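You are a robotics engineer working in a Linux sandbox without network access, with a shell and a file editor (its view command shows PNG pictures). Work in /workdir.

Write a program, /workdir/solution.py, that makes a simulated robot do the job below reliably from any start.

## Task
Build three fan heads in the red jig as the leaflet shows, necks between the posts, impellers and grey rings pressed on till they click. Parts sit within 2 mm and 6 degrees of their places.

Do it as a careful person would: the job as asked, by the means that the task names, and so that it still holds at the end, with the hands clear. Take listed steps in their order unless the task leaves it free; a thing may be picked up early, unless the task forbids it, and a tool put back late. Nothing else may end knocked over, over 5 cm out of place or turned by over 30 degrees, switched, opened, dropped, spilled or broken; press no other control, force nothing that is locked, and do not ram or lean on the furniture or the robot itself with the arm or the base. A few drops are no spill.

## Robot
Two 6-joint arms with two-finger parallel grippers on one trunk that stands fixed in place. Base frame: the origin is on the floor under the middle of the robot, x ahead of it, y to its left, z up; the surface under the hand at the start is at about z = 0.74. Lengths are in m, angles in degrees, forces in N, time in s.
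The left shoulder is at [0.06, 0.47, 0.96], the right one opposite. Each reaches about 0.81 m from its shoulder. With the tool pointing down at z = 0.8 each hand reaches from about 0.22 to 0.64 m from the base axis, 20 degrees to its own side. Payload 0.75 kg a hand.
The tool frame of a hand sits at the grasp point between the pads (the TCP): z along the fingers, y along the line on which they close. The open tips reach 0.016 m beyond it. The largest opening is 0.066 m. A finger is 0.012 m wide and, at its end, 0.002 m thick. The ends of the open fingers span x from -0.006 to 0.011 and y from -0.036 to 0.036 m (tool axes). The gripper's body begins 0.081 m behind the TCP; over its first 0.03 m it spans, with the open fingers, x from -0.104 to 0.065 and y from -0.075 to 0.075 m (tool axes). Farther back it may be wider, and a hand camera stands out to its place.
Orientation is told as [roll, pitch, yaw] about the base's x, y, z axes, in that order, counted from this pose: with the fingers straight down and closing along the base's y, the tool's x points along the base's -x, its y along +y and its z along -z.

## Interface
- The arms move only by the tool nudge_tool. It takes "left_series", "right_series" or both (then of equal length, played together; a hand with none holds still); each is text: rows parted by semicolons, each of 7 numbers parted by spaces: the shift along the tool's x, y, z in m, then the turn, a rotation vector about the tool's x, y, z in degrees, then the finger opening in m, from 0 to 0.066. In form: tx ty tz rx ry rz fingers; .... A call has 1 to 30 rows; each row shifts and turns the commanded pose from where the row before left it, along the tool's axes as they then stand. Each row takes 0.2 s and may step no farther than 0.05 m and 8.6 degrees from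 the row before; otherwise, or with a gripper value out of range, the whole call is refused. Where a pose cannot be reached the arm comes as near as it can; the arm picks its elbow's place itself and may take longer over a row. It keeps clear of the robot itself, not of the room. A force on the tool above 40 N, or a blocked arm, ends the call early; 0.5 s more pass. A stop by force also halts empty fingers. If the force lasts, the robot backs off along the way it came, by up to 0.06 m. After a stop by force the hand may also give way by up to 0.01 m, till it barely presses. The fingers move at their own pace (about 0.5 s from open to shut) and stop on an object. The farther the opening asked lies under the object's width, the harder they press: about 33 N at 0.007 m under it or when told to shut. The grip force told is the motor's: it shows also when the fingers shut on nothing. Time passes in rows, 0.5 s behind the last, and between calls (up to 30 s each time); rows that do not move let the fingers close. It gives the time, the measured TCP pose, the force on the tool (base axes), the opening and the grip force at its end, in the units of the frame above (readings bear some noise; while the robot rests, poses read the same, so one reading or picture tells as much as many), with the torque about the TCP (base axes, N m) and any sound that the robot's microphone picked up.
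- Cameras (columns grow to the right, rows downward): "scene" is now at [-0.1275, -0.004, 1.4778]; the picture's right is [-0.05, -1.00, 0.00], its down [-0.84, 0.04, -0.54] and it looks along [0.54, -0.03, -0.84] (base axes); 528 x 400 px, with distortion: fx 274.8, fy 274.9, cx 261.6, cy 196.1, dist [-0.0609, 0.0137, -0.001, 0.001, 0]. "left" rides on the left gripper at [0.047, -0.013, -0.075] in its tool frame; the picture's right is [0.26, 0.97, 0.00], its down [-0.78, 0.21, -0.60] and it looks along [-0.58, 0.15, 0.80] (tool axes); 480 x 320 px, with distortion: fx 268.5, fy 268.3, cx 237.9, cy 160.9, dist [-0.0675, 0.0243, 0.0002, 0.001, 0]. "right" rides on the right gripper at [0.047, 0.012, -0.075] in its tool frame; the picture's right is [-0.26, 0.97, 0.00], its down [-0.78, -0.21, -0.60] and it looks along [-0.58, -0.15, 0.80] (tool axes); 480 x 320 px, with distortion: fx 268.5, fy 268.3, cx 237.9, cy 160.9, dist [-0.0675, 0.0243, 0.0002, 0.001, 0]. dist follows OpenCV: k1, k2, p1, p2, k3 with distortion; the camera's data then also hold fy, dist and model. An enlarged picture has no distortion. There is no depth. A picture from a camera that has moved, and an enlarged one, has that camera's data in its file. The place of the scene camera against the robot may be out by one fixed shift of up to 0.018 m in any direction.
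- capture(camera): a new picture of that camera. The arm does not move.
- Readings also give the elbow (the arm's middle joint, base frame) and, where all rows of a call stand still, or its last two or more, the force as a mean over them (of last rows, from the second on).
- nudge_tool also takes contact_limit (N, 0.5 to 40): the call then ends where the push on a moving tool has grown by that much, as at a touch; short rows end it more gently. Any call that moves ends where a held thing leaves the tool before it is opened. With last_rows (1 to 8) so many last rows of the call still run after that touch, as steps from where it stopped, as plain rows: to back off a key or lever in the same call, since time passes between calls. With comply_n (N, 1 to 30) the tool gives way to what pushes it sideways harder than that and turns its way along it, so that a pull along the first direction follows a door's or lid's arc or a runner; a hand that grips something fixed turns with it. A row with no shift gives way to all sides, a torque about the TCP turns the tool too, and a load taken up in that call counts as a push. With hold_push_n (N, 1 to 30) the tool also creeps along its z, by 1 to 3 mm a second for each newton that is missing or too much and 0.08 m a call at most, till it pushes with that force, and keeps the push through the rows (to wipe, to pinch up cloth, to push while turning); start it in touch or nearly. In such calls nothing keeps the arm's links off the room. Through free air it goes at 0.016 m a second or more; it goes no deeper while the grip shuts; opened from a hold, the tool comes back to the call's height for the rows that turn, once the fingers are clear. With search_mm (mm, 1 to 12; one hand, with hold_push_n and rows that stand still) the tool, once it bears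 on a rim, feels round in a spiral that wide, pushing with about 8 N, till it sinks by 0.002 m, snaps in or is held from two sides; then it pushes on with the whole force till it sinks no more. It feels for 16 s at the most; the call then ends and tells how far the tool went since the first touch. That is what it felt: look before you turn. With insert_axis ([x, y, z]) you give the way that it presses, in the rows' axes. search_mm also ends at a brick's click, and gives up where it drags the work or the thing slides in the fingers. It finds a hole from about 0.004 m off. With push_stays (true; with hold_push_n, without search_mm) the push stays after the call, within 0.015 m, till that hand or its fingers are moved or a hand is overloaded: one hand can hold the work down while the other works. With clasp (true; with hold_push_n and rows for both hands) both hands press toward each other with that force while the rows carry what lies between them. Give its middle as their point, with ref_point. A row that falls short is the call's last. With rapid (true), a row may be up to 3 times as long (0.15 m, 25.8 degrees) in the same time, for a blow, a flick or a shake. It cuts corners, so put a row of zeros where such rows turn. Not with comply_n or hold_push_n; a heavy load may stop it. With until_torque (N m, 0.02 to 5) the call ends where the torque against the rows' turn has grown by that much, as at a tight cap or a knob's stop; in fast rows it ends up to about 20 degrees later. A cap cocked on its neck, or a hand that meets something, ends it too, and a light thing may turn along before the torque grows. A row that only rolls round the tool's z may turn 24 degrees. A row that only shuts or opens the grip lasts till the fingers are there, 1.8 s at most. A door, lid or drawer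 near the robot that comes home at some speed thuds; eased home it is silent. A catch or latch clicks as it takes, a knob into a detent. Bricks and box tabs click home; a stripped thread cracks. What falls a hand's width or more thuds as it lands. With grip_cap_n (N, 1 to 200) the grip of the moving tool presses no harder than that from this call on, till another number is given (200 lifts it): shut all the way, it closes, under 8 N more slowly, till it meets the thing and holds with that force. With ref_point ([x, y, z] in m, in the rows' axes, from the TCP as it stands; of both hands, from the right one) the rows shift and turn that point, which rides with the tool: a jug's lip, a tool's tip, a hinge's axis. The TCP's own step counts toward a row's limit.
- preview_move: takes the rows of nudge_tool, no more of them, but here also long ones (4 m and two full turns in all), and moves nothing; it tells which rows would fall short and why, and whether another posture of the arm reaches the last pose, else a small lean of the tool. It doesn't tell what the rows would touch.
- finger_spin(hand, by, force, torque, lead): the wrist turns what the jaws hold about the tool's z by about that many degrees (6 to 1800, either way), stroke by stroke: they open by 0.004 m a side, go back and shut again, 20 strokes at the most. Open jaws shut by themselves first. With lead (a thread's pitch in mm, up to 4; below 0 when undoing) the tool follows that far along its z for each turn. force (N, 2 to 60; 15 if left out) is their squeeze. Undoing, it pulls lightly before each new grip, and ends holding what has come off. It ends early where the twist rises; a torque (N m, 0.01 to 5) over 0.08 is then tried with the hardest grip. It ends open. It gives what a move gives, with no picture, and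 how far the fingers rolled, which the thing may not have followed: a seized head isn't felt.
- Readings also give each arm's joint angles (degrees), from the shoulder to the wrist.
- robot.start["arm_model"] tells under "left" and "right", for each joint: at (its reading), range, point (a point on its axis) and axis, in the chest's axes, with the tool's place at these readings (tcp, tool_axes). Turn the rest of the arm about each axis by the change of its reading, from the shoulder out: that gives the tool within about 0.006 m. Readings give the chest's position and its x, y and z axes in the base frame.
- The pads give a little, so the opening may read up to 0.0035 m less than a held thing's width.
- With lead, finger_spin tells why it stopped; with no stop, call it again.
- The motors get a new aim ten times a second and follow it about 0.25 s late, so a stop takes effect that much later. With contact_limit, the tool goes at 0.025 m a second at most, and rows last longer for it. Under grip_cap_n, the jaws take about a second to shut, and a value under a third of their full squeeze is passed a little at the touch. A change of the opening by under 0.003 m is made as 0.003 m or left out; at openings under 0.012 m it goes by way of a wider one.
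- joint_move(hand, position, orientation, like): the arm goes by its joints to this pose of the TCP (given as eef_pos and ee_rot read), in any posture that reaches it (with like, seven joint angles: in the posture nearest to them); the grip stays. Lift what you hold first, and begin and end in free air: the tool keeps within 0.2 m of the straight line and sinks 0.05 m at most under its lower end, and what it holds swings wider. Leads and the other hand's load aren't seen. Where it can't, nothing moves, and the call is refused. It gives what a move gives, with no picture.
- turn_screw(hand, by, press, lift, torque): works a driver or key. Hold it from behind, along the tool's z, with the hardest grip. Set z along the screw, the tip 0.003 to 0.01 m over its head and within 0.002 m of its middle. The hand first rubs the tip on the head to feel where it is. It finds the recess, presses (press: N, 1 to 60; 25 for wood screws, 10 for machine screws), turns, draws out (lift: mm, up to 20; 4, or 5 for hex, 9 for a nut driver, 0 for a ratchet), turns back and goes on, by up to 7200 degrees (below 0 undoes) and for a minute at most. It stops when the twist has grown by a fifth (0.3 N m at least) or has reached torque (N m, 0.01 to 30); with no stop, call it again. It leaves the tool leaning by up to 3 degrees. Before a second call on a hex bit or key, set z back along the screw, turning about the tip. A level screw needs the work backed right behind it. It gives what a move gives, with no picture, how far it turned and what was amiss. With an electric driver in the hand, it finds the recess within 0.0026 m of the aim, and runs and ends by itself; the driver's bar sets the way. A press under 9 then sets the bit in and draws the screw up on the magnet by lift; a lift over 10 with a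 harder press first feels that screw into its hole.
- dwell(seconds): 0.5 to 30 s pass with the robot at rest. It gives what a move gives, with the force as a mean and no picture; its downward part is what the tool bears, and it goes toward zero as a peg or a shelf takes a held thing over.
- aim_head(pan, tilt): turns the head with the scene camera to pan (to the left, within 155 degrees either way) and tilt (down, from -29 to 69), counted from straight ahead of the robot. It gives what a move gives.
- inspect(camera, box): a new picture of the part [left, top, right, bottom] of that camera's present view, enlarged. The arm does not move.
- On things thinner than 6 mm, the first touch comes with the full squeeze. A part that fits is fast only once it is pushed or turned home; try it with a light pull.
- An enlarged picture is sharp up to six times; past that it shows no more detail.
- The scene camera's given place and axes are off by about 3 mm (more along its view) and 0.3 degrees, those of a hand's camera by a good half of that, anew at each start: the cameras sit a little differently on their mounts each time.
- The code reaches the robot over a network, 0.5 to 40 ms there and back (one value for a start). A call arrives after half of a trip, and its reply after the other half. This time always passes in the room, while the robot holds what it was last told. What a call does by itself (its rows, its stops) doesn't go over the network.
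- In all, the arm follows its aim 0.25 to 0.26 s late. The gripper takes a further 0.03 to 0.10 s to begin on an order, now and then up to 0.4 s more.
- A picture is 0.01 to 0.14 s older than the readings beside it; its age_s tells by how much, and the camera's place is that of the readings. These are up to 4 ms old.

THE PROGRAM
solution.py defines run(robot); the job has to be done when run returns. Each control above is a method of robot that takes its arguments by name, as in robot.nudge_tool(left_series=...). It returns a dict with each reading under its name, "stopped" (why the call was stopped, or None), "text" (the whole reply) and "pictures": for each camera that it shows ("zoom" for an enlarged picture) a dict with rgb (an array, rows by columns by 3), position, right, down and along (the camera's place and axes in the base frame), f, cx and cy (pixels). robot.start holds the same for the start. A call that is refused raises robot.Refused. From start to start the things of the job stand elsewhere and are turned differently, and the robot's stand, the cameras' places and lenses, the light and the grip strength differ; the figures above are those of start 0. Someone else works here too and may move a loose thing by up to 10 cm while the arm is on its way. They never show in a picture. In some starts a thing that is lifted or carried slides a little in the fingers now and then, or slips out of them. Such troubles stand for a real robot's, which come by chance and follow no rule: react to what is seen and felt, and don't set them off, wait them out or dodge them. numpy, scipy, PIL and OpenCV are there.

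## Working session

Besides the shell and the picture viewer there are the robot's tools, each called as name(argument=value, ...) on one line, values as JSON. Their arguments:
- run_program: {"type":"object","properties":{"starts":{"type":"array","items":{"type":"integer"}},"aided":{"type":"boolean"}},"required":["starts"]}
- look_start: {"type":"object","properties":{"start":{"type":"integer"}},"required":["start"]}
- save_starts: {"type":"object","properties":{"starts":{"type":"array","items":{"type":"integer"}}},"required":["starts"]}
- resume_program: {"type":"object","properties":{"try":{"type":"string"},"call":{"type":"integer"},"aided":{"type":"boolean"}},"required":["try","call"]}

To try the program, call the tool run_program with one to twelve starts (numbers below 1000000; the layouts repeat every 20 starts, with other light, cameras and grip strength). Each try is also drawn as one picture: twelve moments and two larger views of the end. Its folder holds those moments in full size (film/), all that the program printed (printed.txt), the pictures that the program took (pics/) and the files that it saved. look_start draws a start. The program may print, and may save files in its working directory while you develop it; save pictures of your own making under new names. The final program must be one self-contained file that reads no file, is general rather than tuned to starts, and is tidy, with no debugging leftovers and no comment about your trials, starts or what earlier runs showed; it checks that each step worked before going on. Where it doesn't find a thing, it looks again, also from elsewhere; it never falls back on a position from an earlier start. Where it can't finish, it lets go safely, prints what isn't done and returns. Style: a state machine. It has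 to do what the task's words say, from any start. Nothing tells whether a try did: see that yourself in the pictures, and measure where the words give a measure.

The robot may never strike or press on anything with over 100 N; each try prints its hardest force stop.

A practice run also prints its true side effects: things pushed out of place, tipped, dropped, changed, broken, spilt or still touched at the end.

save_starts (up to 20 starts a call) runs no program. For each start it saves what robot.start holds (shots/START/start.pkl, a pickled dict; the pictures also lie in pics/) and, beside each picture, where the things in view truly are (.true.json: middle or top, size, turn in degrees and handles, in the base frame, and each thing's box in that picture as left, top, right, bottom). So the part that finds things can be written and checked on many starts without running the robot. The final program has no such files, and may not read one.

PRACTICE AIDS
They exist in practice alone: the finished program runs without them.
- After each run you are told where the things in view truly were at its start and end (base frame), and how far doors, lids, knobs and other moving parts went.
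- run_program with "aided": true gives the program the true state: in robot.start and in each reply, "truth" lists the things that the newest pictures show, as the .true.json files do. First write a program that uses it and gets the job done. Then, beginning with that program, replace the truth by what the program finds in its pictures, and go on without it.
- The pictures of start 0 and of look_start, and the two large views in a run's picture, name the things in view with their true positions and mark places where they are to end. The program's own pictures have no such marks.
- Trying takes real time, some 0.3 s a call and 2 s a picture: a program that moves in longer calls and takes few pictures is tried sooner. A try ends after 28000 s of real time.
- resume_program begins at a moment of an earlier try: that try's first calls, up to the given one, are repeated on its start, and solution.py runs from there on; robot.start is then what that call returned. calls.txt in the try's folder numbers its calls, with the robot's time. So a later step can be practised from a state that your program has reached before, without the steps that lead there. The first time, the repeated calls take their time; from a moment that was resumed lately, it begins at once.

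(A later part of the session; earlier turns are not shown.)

```bash
cd /workdir; cat src/c_vision.py
```

```text
# ---------------------------------------------------------------- vision

class Picture:
    """A picture with its lens and the pose of its camera in the world."""

    def __init__(self, data, camera):
        self.rgb = data["rgb"].astype(np.float32)
        self.size = np.array(self.rgb.shape[1::-1])
        self.focal = np.array([data["f"], data.get("fy", data["f"])])
        self.centre = np.array([data["cx"], data["cy"]])
        self.distortion = data.get("dist", np.zeros(5))
        self.camera = camera

    def project(self, points):
        local = (np.asarray(points, float) - self.camera.p) @ self.camera.R
        x, y = (np.clip(local[..., i] / np.maximum(local[..., 2], 1.0), -1.5, 1.5) for i in (0, 1))
        k1, k2, p1, p2 = self.distortion[:4]
        r2 = x * x + y * y
        gain = 1 + k1 * r2 + k2 * r2 * r2
        return self.centre + self.focal * np.stack([x * gain + 2 * p1 * x * y + p2 * (r2 + 2 * x * x),
                                                    y * gain + 2 * p2 * x * y + p1 * (r2 + 2 * y * y)], -1)

    def contains(self, pixels, border=4):
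        return ((pixels > border) & (pixels < self.size - 1 - border)).all(-1)

    def scale(self, point):
        """Pixels to a millimetre at that point."""
        return self.focal[0] / max((point - self.camera.p) @ self.camera.R[:, 2], 1.0)

    def trace(self, edges, pose):
        """Pixels of the edge samples, and the directions to their left."""
        pixels = self.project(pose @ edges[:, POINT])
        along = unit(self.project(pose @ (edges[:, POINT] + 0.01 * edges[:, TANGENT])) - pixels)
        return pixels, along[:, ::-1] * [1, -1]

    def visible(self, shape, pose, others=()):
        """The samples of the shape's edges that nothing known hides from this camera."""
        edges, eye = carried(shape.edges, pose), self.camera.p
        points = edges[:, POINT]
        seen = (unit(eye - points) * edges[:, FACE]).sum(1) > edges[:, LEAST]
        seen &= self.contains(self.project(points))
        for other, where, margin in [(shape, pose, -0.3)] + [(*thing, 1.0) for thing in others]:
            if other.solids and seen.any():
                seen[seen] = ~other.hides(where, eye, points[seen], margin)
        return shape.edges[seen]

    def find_edges(self, pixels, normals, contrast, reach):
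        """Offset along each normal to the likeliest edge of the expected contrast, and its strength."""
        steps = np.arange(-reach - 3, reach + 3.1, 0.5)
        lines = pixels[:, None] + steps[:, None] * normals[:, None]
        sideways = normals[:, None, ::-1] * [1, -1]
        colours = np.mean([sample(self.rgb, lines + k * sideways) for k in (-1.3, 0, 1.3)], axis=0)
        response = answer(2 * gaussian_filter1d(colours, 1.5, axis=1, order=1), contrast[:, None])
        before, here, after = response[:, :-2], response[:, 1:-1], response[:, 2:]
        steps = steps[1:-1]
        merit = here * (here >= before) * (here > after) * (np.abs(steps) <= reach) * np.exp(-(steps / reach) ** 2)
        best = np.arange(len(pixels)), merit.argmax(1)
        bend = np.minimum(before[best] - 2 * here[best] + after[best], -1e-6)
        offsets = steps[best[1]] + np.clip(0.25 * (before[best] - after[best]) / bend, -0.5, 0.5)
        return offsets, here[best] * (merit[best] > 0) * self.contains(pixels, 2)

    def slopes(self, stride):
        """How the colours change across and down the picture, blurred to suit steps of that many pixels."""
        blurred = cv2.GaussianBlur(self.rgb, (0, 0), 0.6 + 0.5 * stride)
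        slopes = np.stack([cv2.Sobel(blurred, -1, 1, 0), cv2.Sobel(blurred, -1, 0, 1)], -1) * stride / 8
        slopes[[0, -1]] = slopes[:, [0, -1]] = 0
        return slopes

    def score(self, slopes, pixels, normals, contrast):
        """For each row of pixels, how well they lie on edges with these normals and contrasts."""
        u, v = np.clip(np.rint(pixels).astype(int), 0, self.size - 1).transpose(2, 0, 1)
        response = answer(np.einsum("snck,nk->snc", slopes[v, u], normals), contrast)
        return (response / (np.abs(response) + 10)).mean(1)

    def search(self, edges, poses, radius):
        """The best of the poses, with the shift in the picture, up to radius, that lays its edges on the picture's."""
        stride = max(1.0, radius / 20)
        slopes = self.slopes(stride)
        shifts = np.mgrid[-radius:radius + 0.1:stride, -radius:radius + 0.1:stride].reshape(2, -1).T
        edges = edges[::max(1, len(edges) // 150)]
        results = []
        for pose in poses:
            pixels, normals = self.trace(edges, pose)
            scores = self.score(slopes, pixels + shifts[:, None], normals, edges[:, CONTRAST])
            results.append((scores.max(), pose, shifts[scores.argmax()]))
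        return max(results, key=lambda result: result[0])[1:]

    def plain(self, places):
        """Which places have no edge near them."""
        edgy = np.linalg.norm(self.slopes(2.0), axis=(2, 3)) > 12
        near = cv2.distanceTransform(np.uint8(~edgy), cv2.DIST_L2, 3)
        return sample(near, self.project(places)[:, None])[:, 0] > 28 * self.scale(places.mean(0))

    def scan(self, shape, yaws, places, spacing):
        """The best few poses, that far apart, for an upright shape among all the places."""
        if not len(places):
            return []
        slopes, scores = self.slopes(1.5), []
        for yaw in yaws:
            pose = Pose(places.mean(0), rotation(z=yaw))
            edges = self.visible(shape, pose)
            edges = edges[::max(1, len(edges) // 60)]
            points, normals = edges[:, POINT] @ pose.R.T, self.trace(edges, pose)[1]
            scores.append(np.concatenate([self.score(slopes, self.project(some[:, None] + points), normals, edges[:, CONTRAST])
                                          for some in np.array_split(places, 1 + len(places) // 500)]))
        poses, yaws, scores = [], np.array(yaws)[np.argmax(scores, 0)], np.max(scores, 0)
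        while len(poses) < 6 and scores.max() > 0.15:
            best = scores.argmax()
            poses.append(Pose(places[best], rotation(z=yaws[best])))
            scores[apart(places, places[best]) < spacing] = 0
        return poses


def grid(xs, ys, z, step):
    x, y = np.mgrid[xs[0]:xs[1]:step, ys[0]:ys[1]:step].reshape(2, -1)
    return np.c_[x, y, np.full(len(x), z)]


def given_camera(data):
    """The pose that the robot tells for a picture's camera, in its base frame."""
    return Pose(1000 * np.array(data["position"]),
                Rotation.from_matrix(np.c_[data["right"], data["down"], data["along"]]).as_matrix())


def sample(image, pixels):
    return cv2.remap(image, pixels.astype(np.float32), None, cv2.INTER_LINEAR, borderMode=cv2.BORDER_REPLICATE)


def answer(slopes, contrast):
    """How strongly slopes of colour show the expected contrast."""
    return np.where(contrast.any(-1), (slopes * contrast).sum(-1), np.linalg.norm(slopes, axis=-1))


class Fit:
    """The pose that lays a shape's edges on those in a picture.

    doubt: how far the guess may be out (three shifts, three turns about the world's axes).
    radius: how far to search round the guess, and round each of the other starts.
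    slack: how far an edge may still lie from its place after that search.
    match: the share of the edge samples in view that lie on an edge of the picture.
    """

    def __init__(self, picture, shape, guess, doubt, others=(), radius=0.0, starts=(), slack=1.3):
        self.picture, self.guess, self.doubt = picture, guess, np.array(doubt, float)
        self.pose, self.match, self.count = guess, 0.0, 0
        edges = picture.visible(shape, guess, others)
        if len(edges) < 12:
            return
        scale = picture.scale(guess.p)
        if radius:
            self.pose, shift = picture.search(edges, [guess, *starts], radius * scale)
            pixels, normals = picture.trace(edges, self.pose)
            self.adjust(edges, pixels + shift, normals, np.ones(len(edges)), 20.0)
        for reach in np.geomspace(max(2.5, slack * scale), max(1.5, 0.5 * scale), 3 if slack < 2 else 7):
            edges = picture.visible(shape, self.pose, others)
            if len(edges) < 12:
                return
            pixels, normals = picture.trace(edges, self.pose)
            offsets, strength = picture.find_edges(pixels, normals, edges[:, CONTRAST], reach)
            misses = self.adjust(edges, pixels + offsets[:, None] * normals, normals,
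                                 np.clip(strength / 3 - 0.3, 0, 1.5), reach / 4)
        self.edges, self.count = edges, len(edges)
        self.agrees = (np.abs(misses) < max(0.7, 0.2 * scale)) & (strength > 2)
        self.match = self.agrees.mean()

    def adjust(self, edges, targets, normals, weights, spread):
        """Robust Gauss-Newton steps toward the found edges; returns the misses in pixels."""
        def misses(pose):
            return ((self.picture.project(pose @ edges[:, POINT]) - targets) * normals).sum(1)

        for _ in range(4):
            miss = misses(self.pose)
            slopes = np.transpose([misses(self.pose.moved(step)) - miss for step in 1e-3 * np.eye(6)]) / 1e-3
            weighted = slopes.T * weights / (1 + (miss / spread) ** 2)
            self.firmness = weighted @ slopes
            pull = weighted @ miss + self.guess.step_to(self.pose) / self.doubt ** 2
            self.pose = self.pose.moved(-np.linalg.solve(self.firmness + np.diag(self.doubt ** -2.0), pull))
        return misses(self.pose)


def fit_anyhow(picture, kind, guess, doubt, others, enough, radius=0.0, turn=0.0):
    """Fits a part round the guess, then round other places and tilts till the match is good enough."""
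    best = Fit(picture, kind.shape, guess, doubt, others, radius, kind.turned(guess, turn))
    for reach, tilts in ((4, [8]), (12, [15, 28])):
        if best.match < enough:
            starts = kind.turned(guess, max(turn, 26)) + kind.tilted(best.pose, *tilts)
            fit = Fit(picture, kind.shape, guess, [5, 5, 4, 10, 10, 10], others, max(reach, radius), starts, 2.5)
            best = fit if fit.match > best.match + 0.16 else best
    return best


def fused(fits):
    """The pose that agrees best with fits from several viewpoints."""
    pose, firmness = fits[0].pose, sum(fit.firmness for fit in fits) + 0.01 * np.eye(6)
    return pose.moved(np.linalg.solve(firmness, sum(fit.firmness @ pose.step_to(fit.pose) for fit in fits)))
```

```bash
cd /workdir; cat src/d_arm.py
```

```text
# ---------------------------------------------------------------- the arms

FINGERS_DOWN = np.diag([-1.0, 1.0, -1.0])
GRIPPER_CORNERS = [(x, side * y, z) for x, y, z in ((-114, 22, -120), (-104, 22, -94), (-25, 75, -73), (60, 25, -70))
                   for side in (-1, 1)]
STAND_FRONT, STAND_TOP = 215.0, 900.0  # the gripper keeps ahead of or above the robot's stand
STIFFNESS = np.array([1.35, 4.5, 4.0, 1.06, 1.45, 0.6])  # N m to a degree


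class Stopped(Exception):
    """The robot ended a move early."""


def leaning(heading, tilt):
    """Tool axes with the fingers pointing down and toward the heading, the camera on top."""
    return rotation(z=heading) @ rotation(y=-tilt) @ FINGERS_DOWN @ rotation(z=180)


class Arm:
    """One arm: where its tool truly is, and how to get it elsewhere on soft, sticky joints."""

    def __init__(self, robot, name):
        self.robot, self.name = robot, name
        self.side = 1 if name == "left" else -1
        self.shoulder = np.array([60.0, 470.0 * self.side, 960.0])
        place = np.array([47.0, -12.45 * self.side, -75.0])
        along = unit(np.array([0, 0, -9.6]) - place)
        right = unit(np.cross(along, UP))
        self.mount = Pose(place, np.c_[right, np.cross(along, right), along])
        self.base, self.offsets, self.drift = Pose(), np.zeros(6), Pose()
        self.home = self.backward(Pose((300, 470 * self.side, 1000), leaning(30 * self.side, 10)))
        self.trim, self.clicks = np.zeros(6), 0
        self.read(dict(robot.start, stopped=None, text=""))
        self.command, self.opening, self.in_step = self.joints.copy(), 66.0, False

    # -- kinematics

    def forward(self, q):
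        upper = rotation(z=q[0]) @ rotation(y=q[1])
        fore = upper @ rotation(y=q[2])
        R = fore @ rotation(z=q[3]) @ rotation(y=q[4]) @ rotation(z=q[5])
        return Pose(self.shoulder + upper @ (60, 0, 300) + fore @ (0, 0, 300) + R @ (0, 0, 199.8), R)

    def backward(self, pose):
        wrist = pose @ (0, 0, -199.8) - self.shoulder
        upper, crook = np.hypot(60, 300), np.arctan2(60, 300)
        bend = np.arccos(np.clip((wrist @ wrist - upper ** 2 - 300 ** 2) / (2 * upper * 300), -1, 1))
        lift = np.arctan2(np.hypot(*wrist[:2]), wrist[2]) - np.arctan2(300 * np.sin(bend), upper + 300 * np.cos(bend))
        q = np.degrees([np.arctan2(wrist[1], wrist[0]), lift - crook, bend + crook])
        M = (rotation(z=q[0]) @ rotation(y=q[1] + q[2])).T @ pose.R
        return np.r_[q, np.degrees([np.arctan2(M[1, 2], M[0, 2]), np.arccos(np.clip(M[2, 2], -1, 1)),
                                    np.arctan2(M[2, 1], -M[2, 0])])]

    def tool_at(self, q):
        return self.drift @ self.base @ self.forward(q + self.offsets)

    def joints_for(self, tool):
        return self.backward((self.drift @ self.base).inverse() @ tool) - self.offsets

    @property
    def tool(self):
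        return self.tool_at(self.joints)

    def jacobian(self, frame):
        """How a frame that rides on the tool shifts and turns with each joint."""
        here = self.tool @ frame
        return np.transpose([here.step_to(self.tool_at(self.joints + step) @ frame) for step in 0.01 * np.eye(6)]) / 0.01

    def reaches(self, tool):
        q = self.joints_for(tool)
        x, _, z = ((self.base.inverse() @ tool) @ GRIPPER_CORNERS).T
        off_the_stand = ((x > STAND_FRONT) | (z > STAND_TOP)).all()
        return off_the_stand and 28 < q[2] < 155 and 10 < q[4] < 120 and abs(q[5]) < 170

    def bearing(self, point):
        """The heading from the shoulder to a point."""
        x, y, _ = point - self.base @ self.shoulder
        return np.degrees(np.arctan2(y, x))

    def calibrate(self, sightings):
        """Fits the base's place and the joints' zeros to pairs of joint readings and true camera poses."""
        base = self.base

        def misses(x):
            self.base, self.offsets = base.moved(x[:6]), x[6:]
            return np.concatenate([x / [20, 20, 2, 0.1, 0.1, 0.5, 1, 1, 1, 1.5, 1.5, 1.5]] + [
                camera.step_to(self.tool_at(q) @ self.mount) / [0.4, 0.4, 0.4, 0.12, 0.12, 0.12] for q, camera in sightings])

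        self.drift = Pose()
        misses(least_squares(misses, np.r_[np.zeros(6), self.offsets], loss="soft_l1", f_scale=2).x)

    # -- talking to the robot

    def picture(self):
        return Picture(self.robot.capture(camera=self.name)["pictures"][self.name], self.tool @ self.mount)

    def read(self, reply):
        R = Rotation.from_euler("xyz", reply[self.name + "_ee_rot"], degrees=True).as_matrix() @ FINGERS_DOWN
        self.joints = self.backward(Pose(1000 * np.array(reply[self.name + "_eef_pos"]), R))
        self.width = 1000 * reply[self.name + "_width"]
        self.force = np.array(reply.get(self.name + "_mean force", reply[self.name + "_wrist_force"]))
        self.clicks += str(reply.get("heard")).count("snap")
        if reply["stopped"] or "out of reach" in reply["text"]:
            self.command, self.in_step = self.joints.copy(), False
            raise Stopped(reply["stopped"] or "a pose was out of reach")

    def jump(self, q):
        """Commands the joints outright, which also puts our record of the command in step with the robot's."""
        pose = self.forward(q)
        angles = Rotation.from_matrix(pose.R @ FINGERS_DOWN).as_euler("xyz", degrees=True)
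        like = [-self.side * q[0], q[1], 0.0, q[2], -self.side * q[3], q[4], -self.side * q[5]]
        self.read(self.robot.joint_move(hand=self.name, position=(pose.p / 1000).tolist(),
                                        orientation=angles.tolist(), like=[float(angle) for angle in like]))
        self.command, self.in_step = q.copy(), True

    def rows(self, commands):
        """The steps between successive joint commands, each in the tool's axes."""
        poses = [self.forward(q) for q in commands]
        return np.array([Pose().step_to(before.inverse() @ after) for before, after in zip(poses, poses[1:])])

    def drive(self, *path, opening=None, rest=0):
        """Commands the joints along straight legs, then rests for some rows."""
        self.opening = self.opening if opening is None else opening
        commands = [self.command]
        for goal in path:
            steps = self.rows(np.linspace(commands[-1], goal, 9))
            count = 8 * np.linalg.norm(steps.reshape(-1, 2, 3), axis=2) / (45, 8)
            commands += list(np.linspace(commands[-1], goal, int(count.max()) + 2)[1:])
        commands += commands[-1:] * rest
        rows = self.rows(commands)
        for first in range(0, len(rows), 30):
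            series = "; ".join(" ".join("%.7f" % v for v in (*row[:3] / 1000, *row[3:], self.opening / 1000))
                               for row in rows[first:first + 30])
            self.read(self.robot.nudge_tool(**{self.name + "_series": series}))
            self.command = commands[min(first + 30, len(rows))]

    # -- moving in spite of sag and friction

    def lag(self, q, change):
        """How far the joints come to rest from their command, having moved by that change."""
        load = np.linalg.norm((self.forward(q).p - self.shoulder)[:2]) / 620
        sag = np.array([0, 1.3 * load, 0.6, 0, 0.1, 0])
        play = np.array([0.25, 0.8 * load, 0.38, 0.12, 0.15, 0.3])
        return sag - play * np.clip(change / [0.08, 0.1, 0.15, 0.15, 0.15, 0.2], -1, 1)

    def follow(self, path, **options):
        """Moves the joints through the readings."""
        self.drive(*[q - self.lag(q, q - before) + self.trim for before, q in zip([self.joints, *path], path)], **options)

    def go(self, *tools, **options):
        """Moves the tool through poses close by."""
        self.follow([self.joints_for(tool) for tool in tools], **options)

    def route(self, goal, rise, stride):
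        """Readings along the straight way to a goal, in an arch that lifts each pose by at least rise(pose)."""
        start, end = (tool.raised(rise(tool)) for tool in (self.tool, goal))
        first, last = self.joints_for(start), self.joints_for(end)
        count = int(max(np.abs(last - first).max() / 7.5, np.linalg.norm(end.p - start.p) / stride)) + 2
        path, places = np.linspace(first, last, count), np.linspace(start.p, end.p, count)
        heights = maximum_filter1d([p[2] + rise(Pose(p, self.tool_at(q).R)) for q, p in zip(path, places)], 3)
        places[:, 2] = np.minimum(np.maximum.accumulate(heights), np.maximum.accumulate(heights[::-1])[::-1])
        for q, place in zip(path, places):
            for _ in range(8):
                q[:3] = self.joints_for(Pose(place, self.tool_at(q).R))[:3]
        return [first, *path, last, self.joints_for(goal)]

    def error(self, frame, goal):
        return (self.tool @ frame).step_to(goal)

    def step(self, frame, goal, push=0.0, **options):
        """One short move of a frame that rides on the tool, sparing the joints that would stick; push bears down."""
        slopes, weights = self.jacobian(frame), 1 / np.array([0.3, 0.3, 1, 0.5, 0.5, 2])
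        matrix = np.vstack([slopes * weights[:, None], np.diag([1, 1, 1, 1, 1, 0.3])])
        wanted = np.r_[self.error(frame, goal) * weights, np.zeros(6)]
        change = np.linalg.lstsq(matrix, wanted, rcond=None)[0]
        if -0.7 < change[1] < 0:
            matrix[7, 1] = 1e3
            change = np.linalg.lstsq(matrix, wanted, rcond=None)[0]
        q = self.joints + change
        bend = -push * np.degrees(slopes[2] / 1000) / STIFFNESS
        self.drive(q - self.lag(q, change + bend) + self.trim + bend, **options)
        return q - self.joints

    def steer(self, frame, goal, level, height, tries=6):
        """Steps through free air till the frame is within those distances of the goal."""
        for attempt in range(tries + 1):
            error = self.error(frame, goal)
            if np.hypot(*error[:2]) < level and abs(error[2]) < height:
                return True
            if attempt < tries:
                self.trim += 0.3 * np.clip(self.step(frame, goal), -0.3, 0.3)
        return False
```

```bash
cd /workdir; cat src/e_bench.py src/f_plan.py
```

```text
# ---------------------------------------------------------------- the bench

class Part:
    """A part: loose while it has no seat, and done once it is checked to be home.

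    It is astray after someone or something has moved it, till the height that it lies at is measured.
    """

    def __init__(self, kind, pose, astray):
        self.kind, self.pose, self.astray, self.seat = kind, pose, astray, None
        self.clicked = self.done = False
        self.misses = 0

    @property
    def thing(self):
        return self.kind.shape, self.pose


class Bench:
    """What stands on the bench, as the scene camera and the hands have seen it."""

    def __init__(self, robot):
        self.robot, self.parts, self.free_places = robot, [], np.zeros((0, 3))
        self.wide = self.camera = self.base = None
        self.mistakes, self.last_seen = [], {}

    def things(self, near, but=None, within=150):
        """Shapes and poses of the jig and of the parts near a point."""
        return [(JIG, Pose())] + [part.thing for part in self.parts
                                  if part is not but and apart(part.pose.p, near) < within]

    def rise(self, points, floor, but=None):
        """How far the points have to rise to pass well over the floor's height and all that stands below them."""
        floors = np.where((self.base.inverse() @ points)[:, 0] > STAND_FRONT, floor, STAND_TOP - JIG_HEIGHT)
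        outlines = [seat @ [(-44, y, POST_HEIGHT) for y in (-12, 12)] for seat in SEATS]
        for outline in outlines + [part.pose @ part.kind.outline for part in self.parts if part is not but]:
            over = apart(points[:, None], outline).min(1) < 24
            floors[over] = np.maximum(floors[over], outline[:, 2].max())
        return max(0.0, (floors + 16 - points[:, 2]).max())

    def zoom(self, corners):
        """An enlarged picture that holds the corners, with its camera's pose in the base frame."""
        pixels, size = self.wide.project(corners), self.wide.size
        middle, half = (pixels.min(0) + pixels.max(0)) / 2, size / 2 * (np.ptp(pixels, axis=0) / size).max()
        middle = np.clip(middle, half, size - half)
        frame = [int(v) for v in np.r_[middle - half, middle + half]]
        data = self.robot.inspect(camera="scene", box=frame)["pictures"]["zoom"]
        return Picture(data, given_camera(data))

    def find_jig(self, pan, tilt):
        """Aims the head and places the scene camera and the robot's base in the world."""
        self.robot.aim_head(pan=pan, tilt=tilt)
        data = self.robot.capture(camera="scene")["pictures"]["scene"]
        self.wide = Picture(data, given_camera(data))
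        for guess in self.wide.scan(JIG, range(-24, 25, 8), grid((330, 760), (-260, 260), JIG_HEIGHT, 5), 60)[:3]:
            picture = self.zoom(guess @ [(x, y, 0) for x in (-100, 100) for y in (-200, 200)])
            fit = Fit(picture, JIG, guess, [20, 20, 10, 0.2, 0.2, 8], radius=10, slack=6)
            if fit.match > 0.55:
                self.camera = fit.pose.inverse() @ picture.camera
                self.base = Pose(np.r_[fit.pose.p[:2], JIG_HEIGHT], rotation(z=fit.pose.yaw)).inverse()
                return True
        return False

    def survey(self):
        """Finds the loose parts anew, and the places where there is room to stand one."""
        sightings, free = [], []
        for x in (220, 500):
            for y in range(-660, 400, 240):
                picture = self.zoom([(x + dx, y + dy, JIG_HEIGHT) for dx in (-30, 330) for dy in (-40, 280)])
                picture.camera = self.camera
                places = self.base @ grid((x, x + 280), (y, y + 240), JIG_HEIGHT + TRAY, 2.5)
                plain = picture.plain(places)
                free.append(places[plain])
                sightings += self.sight_parts(picture, places[~plain])
        self.free_places = np.vstack(free)
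        before, self.parts = self.parts, [part for part in self.parts if part.seat is not None]
        for _, kind, pose in sorted(sightings, key=lambda sighting: -sighting[0]):
            clear = all(apart(pose.p, part.pose.p) > kind.radius + part.kind.radius - 8 for part in self.parts)
            if clear and self.lacks(kind) and not self.refuted(kind, pose):
                known = (part for part in before if part.kind is kind and apart(part.pose.p, pose.p) < 12)
                self.parts.append(next(known, None) or Part(kind, pose, astray=bool(before)))
                self.last_seen.setdefault(kind, pose.p)

    def sight_parts(self, picture, places):
        for kind in LEAFLET_ORDER:
            for guess in picture.scan(kind.shape, [0, 13, 26, 39] if kind is IMPELLER else [0], places, 25):
                fit = Fit(picture, kind.shape, guess, [5, 5, 1.5, 0.3, 0.3, 10], radius=3, starts=kind.turned(guess))
                if fit.match > 0.55:
                    yield fit.match, kind, fit.pose

    def sight_stray(self, picture, kind, middle, gripper):
        """A part not yet known in a view from above, be it level or tilted, on the bench or on other things."""
        things, best, least = self.things(middle, within=200) + [gripper], None, 0.5
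        for z in (TRAY, 8, 24, 42):
            places = middle * (1, 1, 0) + grid((-90, 90), (-90, 90), z, 2)
            if z > TRAY:
                places = places[np.min([shape.distance(pose, places) for shape, pose in things[:-1]], axis=0) < kind.radius]
            for guess in picture.scan(kind.shape, [0, 13, 26, 39] if kind is IMPELLER else [0], places, 15):
                fit = fit_anyhow(picture, kind, guess, [5, 5, 6, 1, 1, 10], things, 0.7, 3, 180)
                shown = fit.match * fit.count / max(12, len(picture.visible(kind.shape, fit.pose)))
                if shown > least and not self.refuted(kind, fit.pose):
                    best, least = Part(kind, fit.pose, astray=True), shown
        return best

    def lacks(self, kind):
        return sum(part.kind is kind for part in self.parts) < len(SEATS)

    def refuted(self, kind, pose):
        return sum(other.kind is kind and apart(other.pose.p, pose.p) < 8 for other in self.mistakes) > 1

    def free_spots(self, part):
        """A few clear places between the arms to stand a part on."""
        places, spots = self.free_places, []
        for place in places[np.argsort(apart(places, self.base @ (345, 0, 0)))[:6000:15]]:
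            clear = (apart(places, place) < 30).sum() > 0.97 * np.pi * (30 / 2.5) ** 2
            alone = all(apart(other.pose.p, place) > 100 for other in self.parts if other is not part)
            if clear and alone and all(apart(spot.p, place) > 45 for spot in spots):
                spots.append(Pose((*place[:2], MAT)))
        return spots[:5]

    def forget(self, part):
        """Notes that a part is not where it was thought to be."""
        self.parts.remove(part)
        self.mistakes.append(part)
        self.last_seen[part.kind] = part.pose.p

    def in_seat(self, seat, kind):
        return next((part for part in self.parts if part.seat == seat and part.kind is kind), None)

    def missing(self, seats):
        """The kinds and seats still to be done, in the leaflet's order."""
        done = [(part.kind, part.seat) for part in self.parts if part.done]
        return [(kind, seat) for kind in LEAFLET_ORDER for seat in seats if (kind, seat) not in done]


# ---------------------------------------------------------------- planning

GRIP_POINT = np.array([1.0, 0.0, 15.0])
TILTS, HEADINGS = (21, 26, 30, 33, 36, 39, 42, 45), np.arange(-180, 180, 4)


def holding(kind, pose, heading, tilt):
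    """The tool's pose when it holds a part that stands there.  A barrel's headings count from its own x."""
    R = pose.R @ leaning(heading - (0 if kind is BARREL else pose.yaw), tilt)
    return Pose(pose @ (0, 0, kind.grip_height) - R @ GRIP_POINT, R)


def holds(arm, kind, pose, things):
    """Tables by tilt and heading: how awkward it is for the arm to hold a part there, and its wrist's roll."""
    skin = np.vstack([gripper_skin(kind.opening), gripper_skin(2 * kind.grip_radius)])
    costs, rolls = np.full((len(TILTS), len(HEADINGS)), np.inf), np.zeros((len(TILTS), len(HEADINGS)))
    for i, j in np.ndindex(costs.shape):
        tool = holding(kind, pose, HEADINGS[j], TILTS[i])
        if not (arm.reaches(tool) and arm.reaches(Pose((*tool.p[:2], 115), tool.R))):
            continue
        q = arm.joints_for(tool)
        cost = abs(TILTS[i] - 30) / 6 + ((abs(q[5]) - 145) / 50) ** 2 + max(0, 55 - q[2]) ** 2 / 150
        points = tool @ skin
        margins = 0.1 * np.linalg.norm(points - tool @ GRIP_POINT, axis=1).clip(10, 120)
        gaps = [shape.distance(where, points) for shape, where in things] + [points[:, 2] - min(pose.p[2], TRAY)]
        room = (gaps / margins).min()
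        if room > 0.2:
            costs[i, j], rolls[i, j] = cost + 3 / room, q[5]
    return np.array([costs, rolls])


class Carry:
    """How one arm takes a part to a goal: its seat, or a place where it is taken up anew."""

    def __init__(self, arm, part, goal, seat, starts, ends):
        self.arm, self.part, self.goal, self.seat = arm, part, goal, seat
        self.origin, self.failures = (part.pose, part.seat), 0
        swings = np.abs(starts[1][:, :, None] - ends[1][:, None])
        costs = starts[0][:, :, None] + ends[0][:, None] + np.maximum(0, swings - 100) / 12
        if part.kind is BARREL:
            over_neck = np.abs(np.abs(HEADINGS) - 90) < 30
            costs += np.where(np.eye(len(HEADINGS)), 2 * over_neck, np.inf)
        i, j, k = np.unravel_index(costs.argmin(), costs.shape)
        self.cost, self.tilt, self.first_heading, self.last_heading = costs[i, j, k], TILTS[i], HEADINGS[j], HEADINGS[k]

    @property
    def first_tool(self):
        return holding(self.part.kind, self.part.pose, self.first_heading, self.tilt)

    @property
    def last_tool(self):
        return holding(self.part.kind, self.goal, self.last_heading, self.tilt)

    def turn_back(self):
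        """Makes the place that the part came from the goal."""
        (self.goal, self.seat), self.last_heading = self.origin, self.first_heading


def plan_carry(bench, arms, part, seat):
    """The best next carry to bring a part to a seat, or None."""
    def ways(pose):
        return [holds(arm, part.kind, pose, bench.things(pose.p, part, 210)) for arm in arms]

    def cheapest(goal, seat, starts, ends):
        return min((Carry(arm, part, goal, seat, *pair) for arm, *pair in zip(arms, starts, ends)), key=lambda c: c.cost)

    goal = SEATS[seat].raised(part.kind.seated)
    starts, ends = ways(part.pose), ways(goal)
    best = cheapest(goal, seat, starts, ends)
    for count, spot in enumerate(bench.free_spots(part)):
        if best.cost < (16 if count else 8) or np.isinf([start[0] for start in starts]).all():
            break
        straight = ways(spot)
        for yaw in range(-96, 97, 12) if part.kind is BARREL else [0]:
            middles = np.roll(straight, -yaw // 4, axis=-1)
            carry = cheapest(Pose(spot.p, rotation(z=yaw)), None, starts, middles)
            carry.cost += 3 + cheapest(goal, seat, middles, ends).cost
            best = min(best, carry, key=lambda c: c.cost)
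    return best if np.isfinite(best.cost) else None
```

```bash
cd /workdir; cat src/g_job.py
```

```text
# ---------------------------------------------------------------- the job

PATIENCE = 90  # states that one part of one head may take
HEAD_AIMS = (0, 45), (12, 40), (-12, 52)
FINGERTIPS = Pose(GRIP_POINT)


class Job:
    """The state machine.  Each state is a method that does one step, checks it and returns the next state."""

    def __init__(self, robot):
        self.robot, self.bench = robot, Bench(robot)
        self.arms = [Arm(robot, name) for name in ("left", "right")]
        self.seats, self.wanted = list(range(len(SEATS))), None
        self.spent, self.vain_searches = Counter(), Counter()
        self.arm, self.carry, self.part = self.arms[0], None, None
        self.target, self.hover = None, 0.0  # the axis that the part goes down, and the height to centre it at
        self.held, self.best_match = None, 0.0  # the part's pose in the tool, and how well it has been seen there

    def run(self):
        state = self.begin
        while state and self.spent[self.wanted] < PATIENCE + 20:
            self.spent[self.wanted] += 1
            try:
                state = self.abandon() if self.spent[self.wanted] == PATIENCE else state()
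            except (Stopped, self.robot.Refused) as reason:
                state = self.setback(f"a move was cut short: {reason}", self.recover)
        missing = [f"{kind.name} of head {seat + 1}" for kind, seat in self.bench.missing(range(len(SEATS)))]
        print("Not done: " + ", ".join(missing) if missing else "All three fan heads are built.")

    def setback(self, what, state):
        print(f"{self.wanted[0].name}, head {self.wanted[1] + 1}: {what}" if self.wanted else what)
        return state

    # -- looking

    def gripper(self):
        return gripper_shape(self.arm.width), self.arm.tool

    def sight(self, picture, doubt, enough=0.0, radius=0.0, turn=0.0):
        """Fits the part to a picture, round where it is thought to be."""
        others = self.bench.things(self.part.pose.p, self.part, 110) + [self.gripper()]
        return fit_anyhow(picture, self.part.kind, self.part.pose, doubt, others, enough, radius, turn)

    def register(self, picture):
        """Corrects the arm's idea of its place by the jig."""
        others = [self.gripper()] + [part.thing for part in self.bench.parts if part is self.part or part.seat is not None]
        fit = Fit(picture, JIG, Pose(), [1.5, 1.5, 1.5, 0.3, 0.3, 0.3], others, radius=3)
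        if fit.match > 0.6 and fit.count > 30:
            self.arm.drift = fit.pose.inverse() @ self.arm.drift
            picture.camera = self.arm.tool @ self.arm.mount

    def grips(self):
        """Whether the fingers are shut on something as wide as the part."""
        return self.arm.opening == 0 and abs(self.arm.width + 1.6 - 2 * self.part.kind.grip_radius) < 3.5

    def watch(self, over_jig=True):
        """Measures how the part sits in the fingers and where it is; False if it is not seen there."""
        arm, part = self.arm, self.part
        picture, part.pose = arm.picture(), arm.tool @ self.held
        fit = self.sight(picture, [0.5, 0.5, 0.3, 1, 1, 2], max(0.5, 0.8 * self.best_match))
        if fit.match < 0.4 or not self.grips():
            return False
        part.pose, self.held = fit.pose, arm.tool.inverse() @ fit.pose
        self.best_match = fit.match
        if over_jig:
            self.register(picture)
            part.pose = arm.tool @ self.held
        return True

    def askew(self):
        """Whether the part has slid too far in the fingers to be fitted as planned."""
        kind = self.part.kind
        planned = self.carry.last_tool.inverse() @ self.carry.goal
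        shift = np.linalg.norm(self.held @ (0, 0, kind.grip_height) - GRIP_POINT)
        return shift > 5 or (planned.inverse() @ self.held).tilt > 9

    def accept(self):
        """Notes the part as done if it lies as it should in its seat, and has clicked if it is of that sort."""
        part, kind = self.part, self.part.kind
        home = SEATS[part.seat].raised(kind.seated)
        (x, y, z), turn = part.pose.p - home.p, part.pose.yaw if kind is BARREL else 0
        fits = np.hypot(x, y) < 2 and abs(z) < kind.leeway and max(part.pose.tilt, abs(turn)) < 4
        part.done = fits and (part.clicked or not kind.clicks)
        if part.done:
            part.pose = Pose(home.p + (x, y, 0), rotation(z=part.pose.yaw))
        return part.done

    # -- moving

    def use(self, arm):
        """Gives the bench to one arm."""
        self.park(*(other for other in self.arms if other is not arm))
        self.arm, arm.drift, arm.trim = arm, Pose(), np.zeros(6)

    def travel(self, goal, arm=None, **options):
        """Moves a hand over whatever is in the way: high when it is empty, low and slowly when it carries."""
        arm, carrying = arm or self.arm, self.held and not arm
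        body = gripper_skin(arm.width if carrying else 66)[::2]
        if carrying:
            body = np.vstack([body, self.held @ self.part.kind.outline])
        floor, but, stride = (4.0, self.part, 24) if carrying else (70.0, None, 43)
        arm.follow(arm.route(goal, lambda tool: self.bench.rise(tool @ body, floor, but), stride), rest=1, **options)

    def park(self, *arms):
        for arm in arms:
            if np.abs(arm.joints - arm.home).max() > 5:
                self.travel(arm.tool_at(arm.home), arm, opening=66.0)

    def bear_down(self, place, push):
        """Pushes the held part down with that many newtons, and steers it toward the place."""
        self.arm.step(self.held, place.raised((self.arm.tool @ self.held).p[2]), push=push, rest=1)

    def let_go(self):
        arm, part = self.arm, self.part
        part.pose, self.held = arm.tool @ self.held, None
        arm.drive(opening=part.kind.opening, rest=2)
        arm.go(arm.tool.raised(15), arm.tool.raised(35), rest=1)

    # -- states: getting ready

    def begin(self):
        """Clears the view and finds the jig."""
        for arm in self.arms:
            arm.jump(arm.home)
        if not any(self.bench.find_jig(*aim) for aim in HEAD_AIMS):
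            return self.setback("the jig is not to be seen", self.finish)
        return self.calibrate

    def calibrate(self):
        """Learns how each arm errs from views of the jig and of its own fingers."""
        for self.arm in self.arms:
            self.arm.base, self.arm.offsets = self.bench.base, np.zeros(6)
            learnt = self.study_jig()
            self.park(self.arm)
            if not learnt:
                self.spent[None] += PATIENCE // 4
                return self.setback(f"the {self.arm.name} hand does not see the jig well", self.begin)
        return self.survey

    def study_jig(self):
        arm, sightings, mounts = self.arm, [], []
        for y, back, height, turn, tilt, opening in ((95, 40, 130, 25, 40, 66), (0, 140, 140, 45, 50, 66), (95, 0, 80, 15, 30, 45),
                                                     (48, 60, 100, 55, 38, 45), (95, 60, 110, -25, 40, 66), (48, 20, 80, -18, 30, 55)):
            above = np.array([0, y * arm.side, height])
            bearing = arm.bearing(above)
            views = (Pose(above - rotation(z=bearing)[:, 0] * distance, leaning(bearing + arm.side * turn, tilt))
                     for distance in range(back, 300, 5))
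            view = next(filter(arm.reaches, views), None)
            if view is None:
                continue
            arm.follow(arm.route(view, lambda tool: max(0, 80 - tool.p[2]), 43), opening=opening, rest=2)
            picture = arm.picture()
            jig = Fit(picture, JIG, Pose(), [25, 25, 15, 4, 4, 4], [self.gripper()], 12 if sightings else 40, slack=4 if sightings else 8)
            fingers = Fit(picture, *self.gripper(), [1.5, 1.5, 1.5, 0.2, 0.2, 0.2], radius=3)
            if fingers.match > 0.6:
                mounts.append(arm.mount.step_to(fingers.pose.inverse() @ picture.camera))
            if jig.match > 0.7:
                sightings.append((arm.joints, jig.pose.inverse() @ picture.camera))
                arm.calibrate(sightings)
        if len(sightings) < 3 or not mounts:
            return False
        arm.mount = arm.mount.moved(np.median(mounts, axis=0))
        arm.calibrate(sightings)
        return True

    def survey(self):
        """Finds the loose parts."""
        self.park(*self.arms)
        self.bench.survey()
        return self.search

    def search(self):
        """Looks with the hands for parts that the scene camera has not found, first where they were last."""
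        bench = self.bench
        for kind in LEAFLET_ORDER:
            if not bench.lacks(kind) or self.vain_searches[kind] > 1:
                continue
            start = bench.last_seen.get(kind, np.zeros(3))
            places = (start + grid((-770, 771), (-770, 771), 0, 110)) * (1, 1, 0)
            for place in places[np.argsort(apart(places, start))[:49 if self.vain_searches[kind] else 13]]:
                part = self.look_down(place) and bench.sight_stray(self.arm.picture(), kind, place, self.gripper())
                if part:
                    self.part = part
                    bench.parts.append(part)
                    return self.search
            self.vain_searches[kind] += 1
        return self.choose

    def look_down(self, place):
        """Brings a hand's camera high over a place, if one can get there."""
        views = [(arm, Pose(place + (0, 0, 125), leaning(arm.bearing(place) + turn, tilt)))
                 for tilt in (36, 48) for turn in (20, -20, 45, -45)
                 for arm in sorted(self.arms, key=lambda arm: arm is not self.arm)]
        for arm, view in views:
            if arm.reaches(view):
                self.use(arm)
                self.travel(view, opening=66.0)
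                return True
        return False

    def choose(self):
        """Picks the leaflet's next step, and a part and an arm for it."""
        bench = self.bench
        if not bench.missing(self.seats):
            return self.finish
        self.wanted = kind, seat = bench.missing(self.seats)[0]
        loose = sorted((part for part in bench.parts if part.kind is kind and part.seat is None),
                       key=lambda part: (part is not self.part, apart(part.pose.p, SEATS[seat].p)))
        parts = [bench.in_seat(seat, kind)] if bench.in_seat(seat, kind) else loose
        self.carry = next(filter(None, (plan_carry(bench, self.arms, part, seat) for part in parts)), None)
        if self.carry is None:
            return self.setback("none is found within reach", self.look_again)
        self.part = self.carry.part
        self.use(self.carry.arm)
        return self.approach

    def look_again(self):
        """Turns the head for another view of the bench."""
        self.spent[self.wanted] += 15
        if self.spent[self.wanted] >= PATIENCE:
            return self.abandon
        self.park(*self.arms)
        first = self.spent[self.wanted] // 16 % len(HEAD_AIMS)
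        if not any(self.bench.find_jig(*aim) for aim in HEAD_AIMS[first:] + HEAD_AIMS[:first]):
            return self.setback("the jig is not to be seen", self.finish)
        return self.survey

    # -- states: fetching a part

    def approach(self):
        """Looks at the part from above."""
        arm, part = self.arm, self.part
        self.travel(self.carry.first_tool.raised(45), opening=66.0)
        picture = arm.picture()
        if part.seat is not None:
            self.register(picture)
        fit = self.sight(picture, [8, 8, 3 if part.astray else 0.3, 0.5, 0.5, 10], 0.55, 16, 180)
        if fit.match < 0.5:
            self.bench.forget(part)
            return self.setback("it is not where it was", self.survey)
        turned = part.kind is BARREL and abs(wrapped(fit.pose.yaw - part.pose.yaw)) > 8
        moved = apart(fit.pose.p, part.pose.p) > 7
        part.astray |= abs(fit.pose.tilt - part.pose.tilt) > 3
        part.pose = fit.pose
        if part.seat is not None and self.accept():
            return self.choose
        return self.gauge if part.astray else self.choose if moved or turned else self.grasp

    def gauge(self):
        """Measures the height and the tilt of a part that has strayed, from several sides."""
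        arm, part, fits = self.arm, self.part, []
        above = self.carry.first_tool.raised(70)
        for way in (0, 120, 240):
            view = above.moved([*rotation(z=self.carry.first_heading + way) @ (-32, 0, 0), 0, 0, 0])
            if arm.reaches(view):
                self.travel(view)
                fits.append(self.sight(arm.picture(), [3, 3, 5, 4, 4, 5], radius=6))
        fits = [fit for fit in fits if fit.match > 0.45]
        if not fits:
            self.bench.forget(part)
            return self.setback("it is not what it seemed", self.survey)
        pose = fused(fits)
        part.pose, part.astray = pose if pose.tilt > 4 else Pose(pose.p, rotation(z=pose.yaw)), False
        return self.choose

    def grasp(self):
        """Brings the fingertips down round the part and shuts them."""
        arm, part, kind = self.arm, self.part, self.part.kind
        clear = kind.height - kind.grip_height + 9
        across = self.carry.first_tool.R[:, 1]
        way = np.r_[unit(UP - across * across[2]), 0, 0, 0]
        arm.go(self.carry.first_tool.moved(clear * way), opening=kind.opening, rest=1)
        fit = self.sight(arm.picture(), [2, 2, 0.3, 0.5, 0.5, 3], radius=4)
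        if fit.match < 0.45:
            return self.approach
        part.pose = fit.pose
        self.carry.origin = part.pose, part.seat
        goal = (self.carry.first_tool @ FINGERTIPS).moved(-min(part.misses, 3) * way)
        arm.steer(FINGERTIPS, goal.moved(clear * way), 1.5, 4)
        arm.steer(FINGERTIPS, goal.moved(1.5 * way), 2.0, 2.5)
        arm.steer(FINGERTIPS, goal, 1.3, 0.7, 10)
        if np.linalg.norm(arm.error(FINGERTIPS, goal)[:3]) > 2.8 + part.misses:
            part.astray = True
            return self.setback("the fingers do not get round it", self.approach)
        arm.drive(opening=0.0, rest=3)
        self.held, self.best_match = arm.tool.inverse() @ part.pose, 0.7
        if not self.grips():
            part.misses += 1
            self.let_go()
            return self.setback("the fingers missed it", self.approach)
        return self.lift

    def lift(self):
        self.part.seat, self.part.misses, self.arm.trim = None, 0, np.zeros(6)
        self.arm.go(self.arm.tool.raised(25), rest=1)
        if not self.watch(over_jig=False):
            return self.lose_sight
        return self.transport

    def transport(self):
        """Carries the part to a little above its goal."""
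        arm, part, carry = self.arm, self.part, self.carry
        if self.askew() and carry.origin[1] is None:
            carry.turn_back()
        if carry.seat is None:
            self.travel(carry.last_tool.raised(14))
            return self.put_down
        below = self.bench.in_seat(carry.seat, SITS_ON.get(part.kind))
        yaw = 0 if part.kind is BARREL else (carry.last_tool @ self.held).yaw
        self.target = Pose((below.pose if below else carry.goal).p * (1, 1, 0), rotation(z=yaw))
        self.hover = part.kind.entry + 4
        self.travel(self.target.raised(self.hover + 14) @ self.held.inverse())
        return self.align

    def put_down(self):
        """Stands the part on the bench, to be taken up anew."""
        arm, part, carry = self.arm, self.part, self.carry
        self.watch(over_jig=False)
        taken_at = (self.held.inverse() @ GRIP_POINT)[2]
        goal = (carry.last_tool @ FINGERTIPS).raised(taken_at - part.kind.grip_height)
        arm.step(FINGERTIPS, goal.raised(3))
        arm.step(FINGERTIPS, goal, push=2.5)
        self.let_go()
        part.pose = Pose((*part.pose.p[:2], carry.goal.p[2]), rotation(z=part.pose.yaw))
        return self.choose

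    # -- states: fitting a part

    def align(self):
        """Centres the part just over what it goes into."""
        arm = self.arm
        for _ in range(2):
            if not self.watch():
                return self.lose_sight
            if self.askew() and self.carry.origin[1] is None:
                return self.setback("it has slid in the fingers", self.transport)
            arm.steer(self.held, self.target.raised(self.hover), 0.9, 1.5)
        if np.hypot(*arm.error(self.held, self.target)[:2]) > 1.6:
            return self.back_off("the arm does not settle")
        return self.lower

    def lower(self):
        """Lets the part down, a little at a time, till it rests on the one below."""
        arm, part, kind = self.arm, self.part, self.part.kind
        arm.clicks, push = 0, 2
        while push <= 8:
            height = (arm.tool @ self.held).p[2]
            part.seat = self.carry.seat if height < kind.mouth + 10 else None
            arm.step(self.held, self.target.raised(max(kind.seated, height - 6)), push=push, rest=1)
            if not self.watch():
                return self.lose_sight
            if part.pose.p[2] < kind.seated + kind.leeway and part.pose.tilt < 4:
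                part.seat = self.carry.seat
                return self.press if kind.clicks and not part.clicked else self.settle
            if part.pose.p[2] > height - 1.5:
                push += 2 if apart(part.pose.p, self.target.p) < 1.8 else 4
        return self.back_off("it sticks")

    def back_off(self, why):
        """Lifts the part off whatever it has met, for another try."""
        height, self.part.seat = (self.arm.tool @ self.held).p[2], None
        self.hover = np.clip(height + 5, self.part.kind.mouth + 3, self.part.kind.entry + 6)
        self.arm.go(self.arm.tool.raised(max(0, self.hover + 2 - height)), rest=1)
        self.carry.failures += 1
        if self.carry.failures < 4 or self.carry.origin[1] is not None or self.part.kind is GRILLE:
            return self.setback(why, self.align)
        below = LEAFLET_ORDER[LEAFLET_ORDER.index(self.part.kind) - 1]
        self.bench.in_seat(self.carry.seat, below).done = False
        self.carry.turn_back()
        return self.setback(f"{why}; the {below.name} will be looked at", self.transport)

    def press(self):
        """Presses harder and harder till the click."""
        arm, part = self.arm, self.part
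        for push in range(9, 34, 3):
            if arm.clicks or np.linalg.norm(arm.force) > 35:
                break
            self.bear_down(self.target, push)
            if push % 6 == 0 and not arm.clicks:
                if not (self.watch() and part.pose.tilt < 5 and apart(part.pose.p, self.target.p) < 2.5):
                    break
        self.bear_down(self.target, 1)
        part.clicked = arm.clicks > 0
        return self.release

    def settle(self):
        """Presses the part home lightly, and nudges it to the middle of the seat."""
        middle = Pose(SEATS[self.part.seat].p, self.target.R)
        self.bear_down(self.target, 7)
        for _ in range(6):
            self.bear_down(middle, 1)
            if apart((self.arm.tool @ self.held).p, middle.p) < 0.6:
                break
        return self.release

    def release(self):
        self.let_go()
        self.arm.drive(opening=66.0, rest=2)
        return self.verify

    def verify(self):
        """Looks whether the part is home; if it is not, it will be taken up again."""
        arm, part = self.arm, self.part
        for second_look in (False, True):
            if second_look:
                self.travel(self.carry.last_tool.raised(50), opening=66.0)
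            picture = arm.picture()
            self.register(picture)
            fit = self.sight(picture, [1, 1, 0.5, 1, 1, 3], 0.6)
            if fit.match > 0.45:
                part.pose = fit.pose
                if self.accept():
                    return self.choose
        if fit.match > 0.45:
            return self.setback("it is not home", self.choose)
        self.bench.forget(part)
        return self.setback("it is not in its seat", self.survey)

    # -- states: mishaps and the end

    def lose_sight(self):
        """The part is not seen in the fingers: it is put back if it is still felt there."""
        if not self.grips():
            return self.setback("it slipped out of the fingers", self.recover)
        if self.part.seat is not None:
            return self.release
        self.carry.turn_back()
        return self.setback("it is not seen in the fingers", self.transport)

    def recover(self):
        """Lifts the hand clear after a stop, and goes on from what it then holds."""
        arm, part = self.arm, self.part
        fitting = self.held and part.seat is not None
        if fitting:
            part.clicked |= arm.clicks > 0
            self.let_go()
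        for stopped in (arm for arm in self.arms if not arm.in_step):
            stopped.go(stopped.tool.raised(np.clip(120 - stopped.tool.p[2], 0, 15 if fitting else 45)))
            stopped.jump(stopped.command)
        if self.wanted is None:
            return self.begin
        if self.held and self.grips():
            return self.transport
        if self.held:
            self.held, seat = None, self.carry.seat
            if seat is not None and apart(arm.tool @ GRIP_POINT, SEATS[seat].p) < 40:
                part.pose, part.seat = self.target.raised(part.kind.seated), seat
            else:
                self.bench.parts.remove(part)
                self.bench.last_seen[part.kind] = arm.tool @ GRIP_POINT
        self.travel(arm.tool.raised(max(0, 100 - arm.tool.p[2])))
        arm.drive(opening=66.0, rest=3)
        return self.verify if part in self.bench.parts and part.seat is not None and not part.done else self.survey

    def abandon(self):
        """Gives up the head in hand, after putting down what the fingers hold."""
        if self.wanted is None:
            return self.finish
        self.seats = [seat for seat in self.seats if seat != self.wanted[1]]
        if not self.held:
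            return self.choose
        self.carry.turn_back()
        return self.transport if self.part.seat is None and self.carry.seat is None else self.release

    def finish(self):
        self.park(*self.arms)
        return None
```

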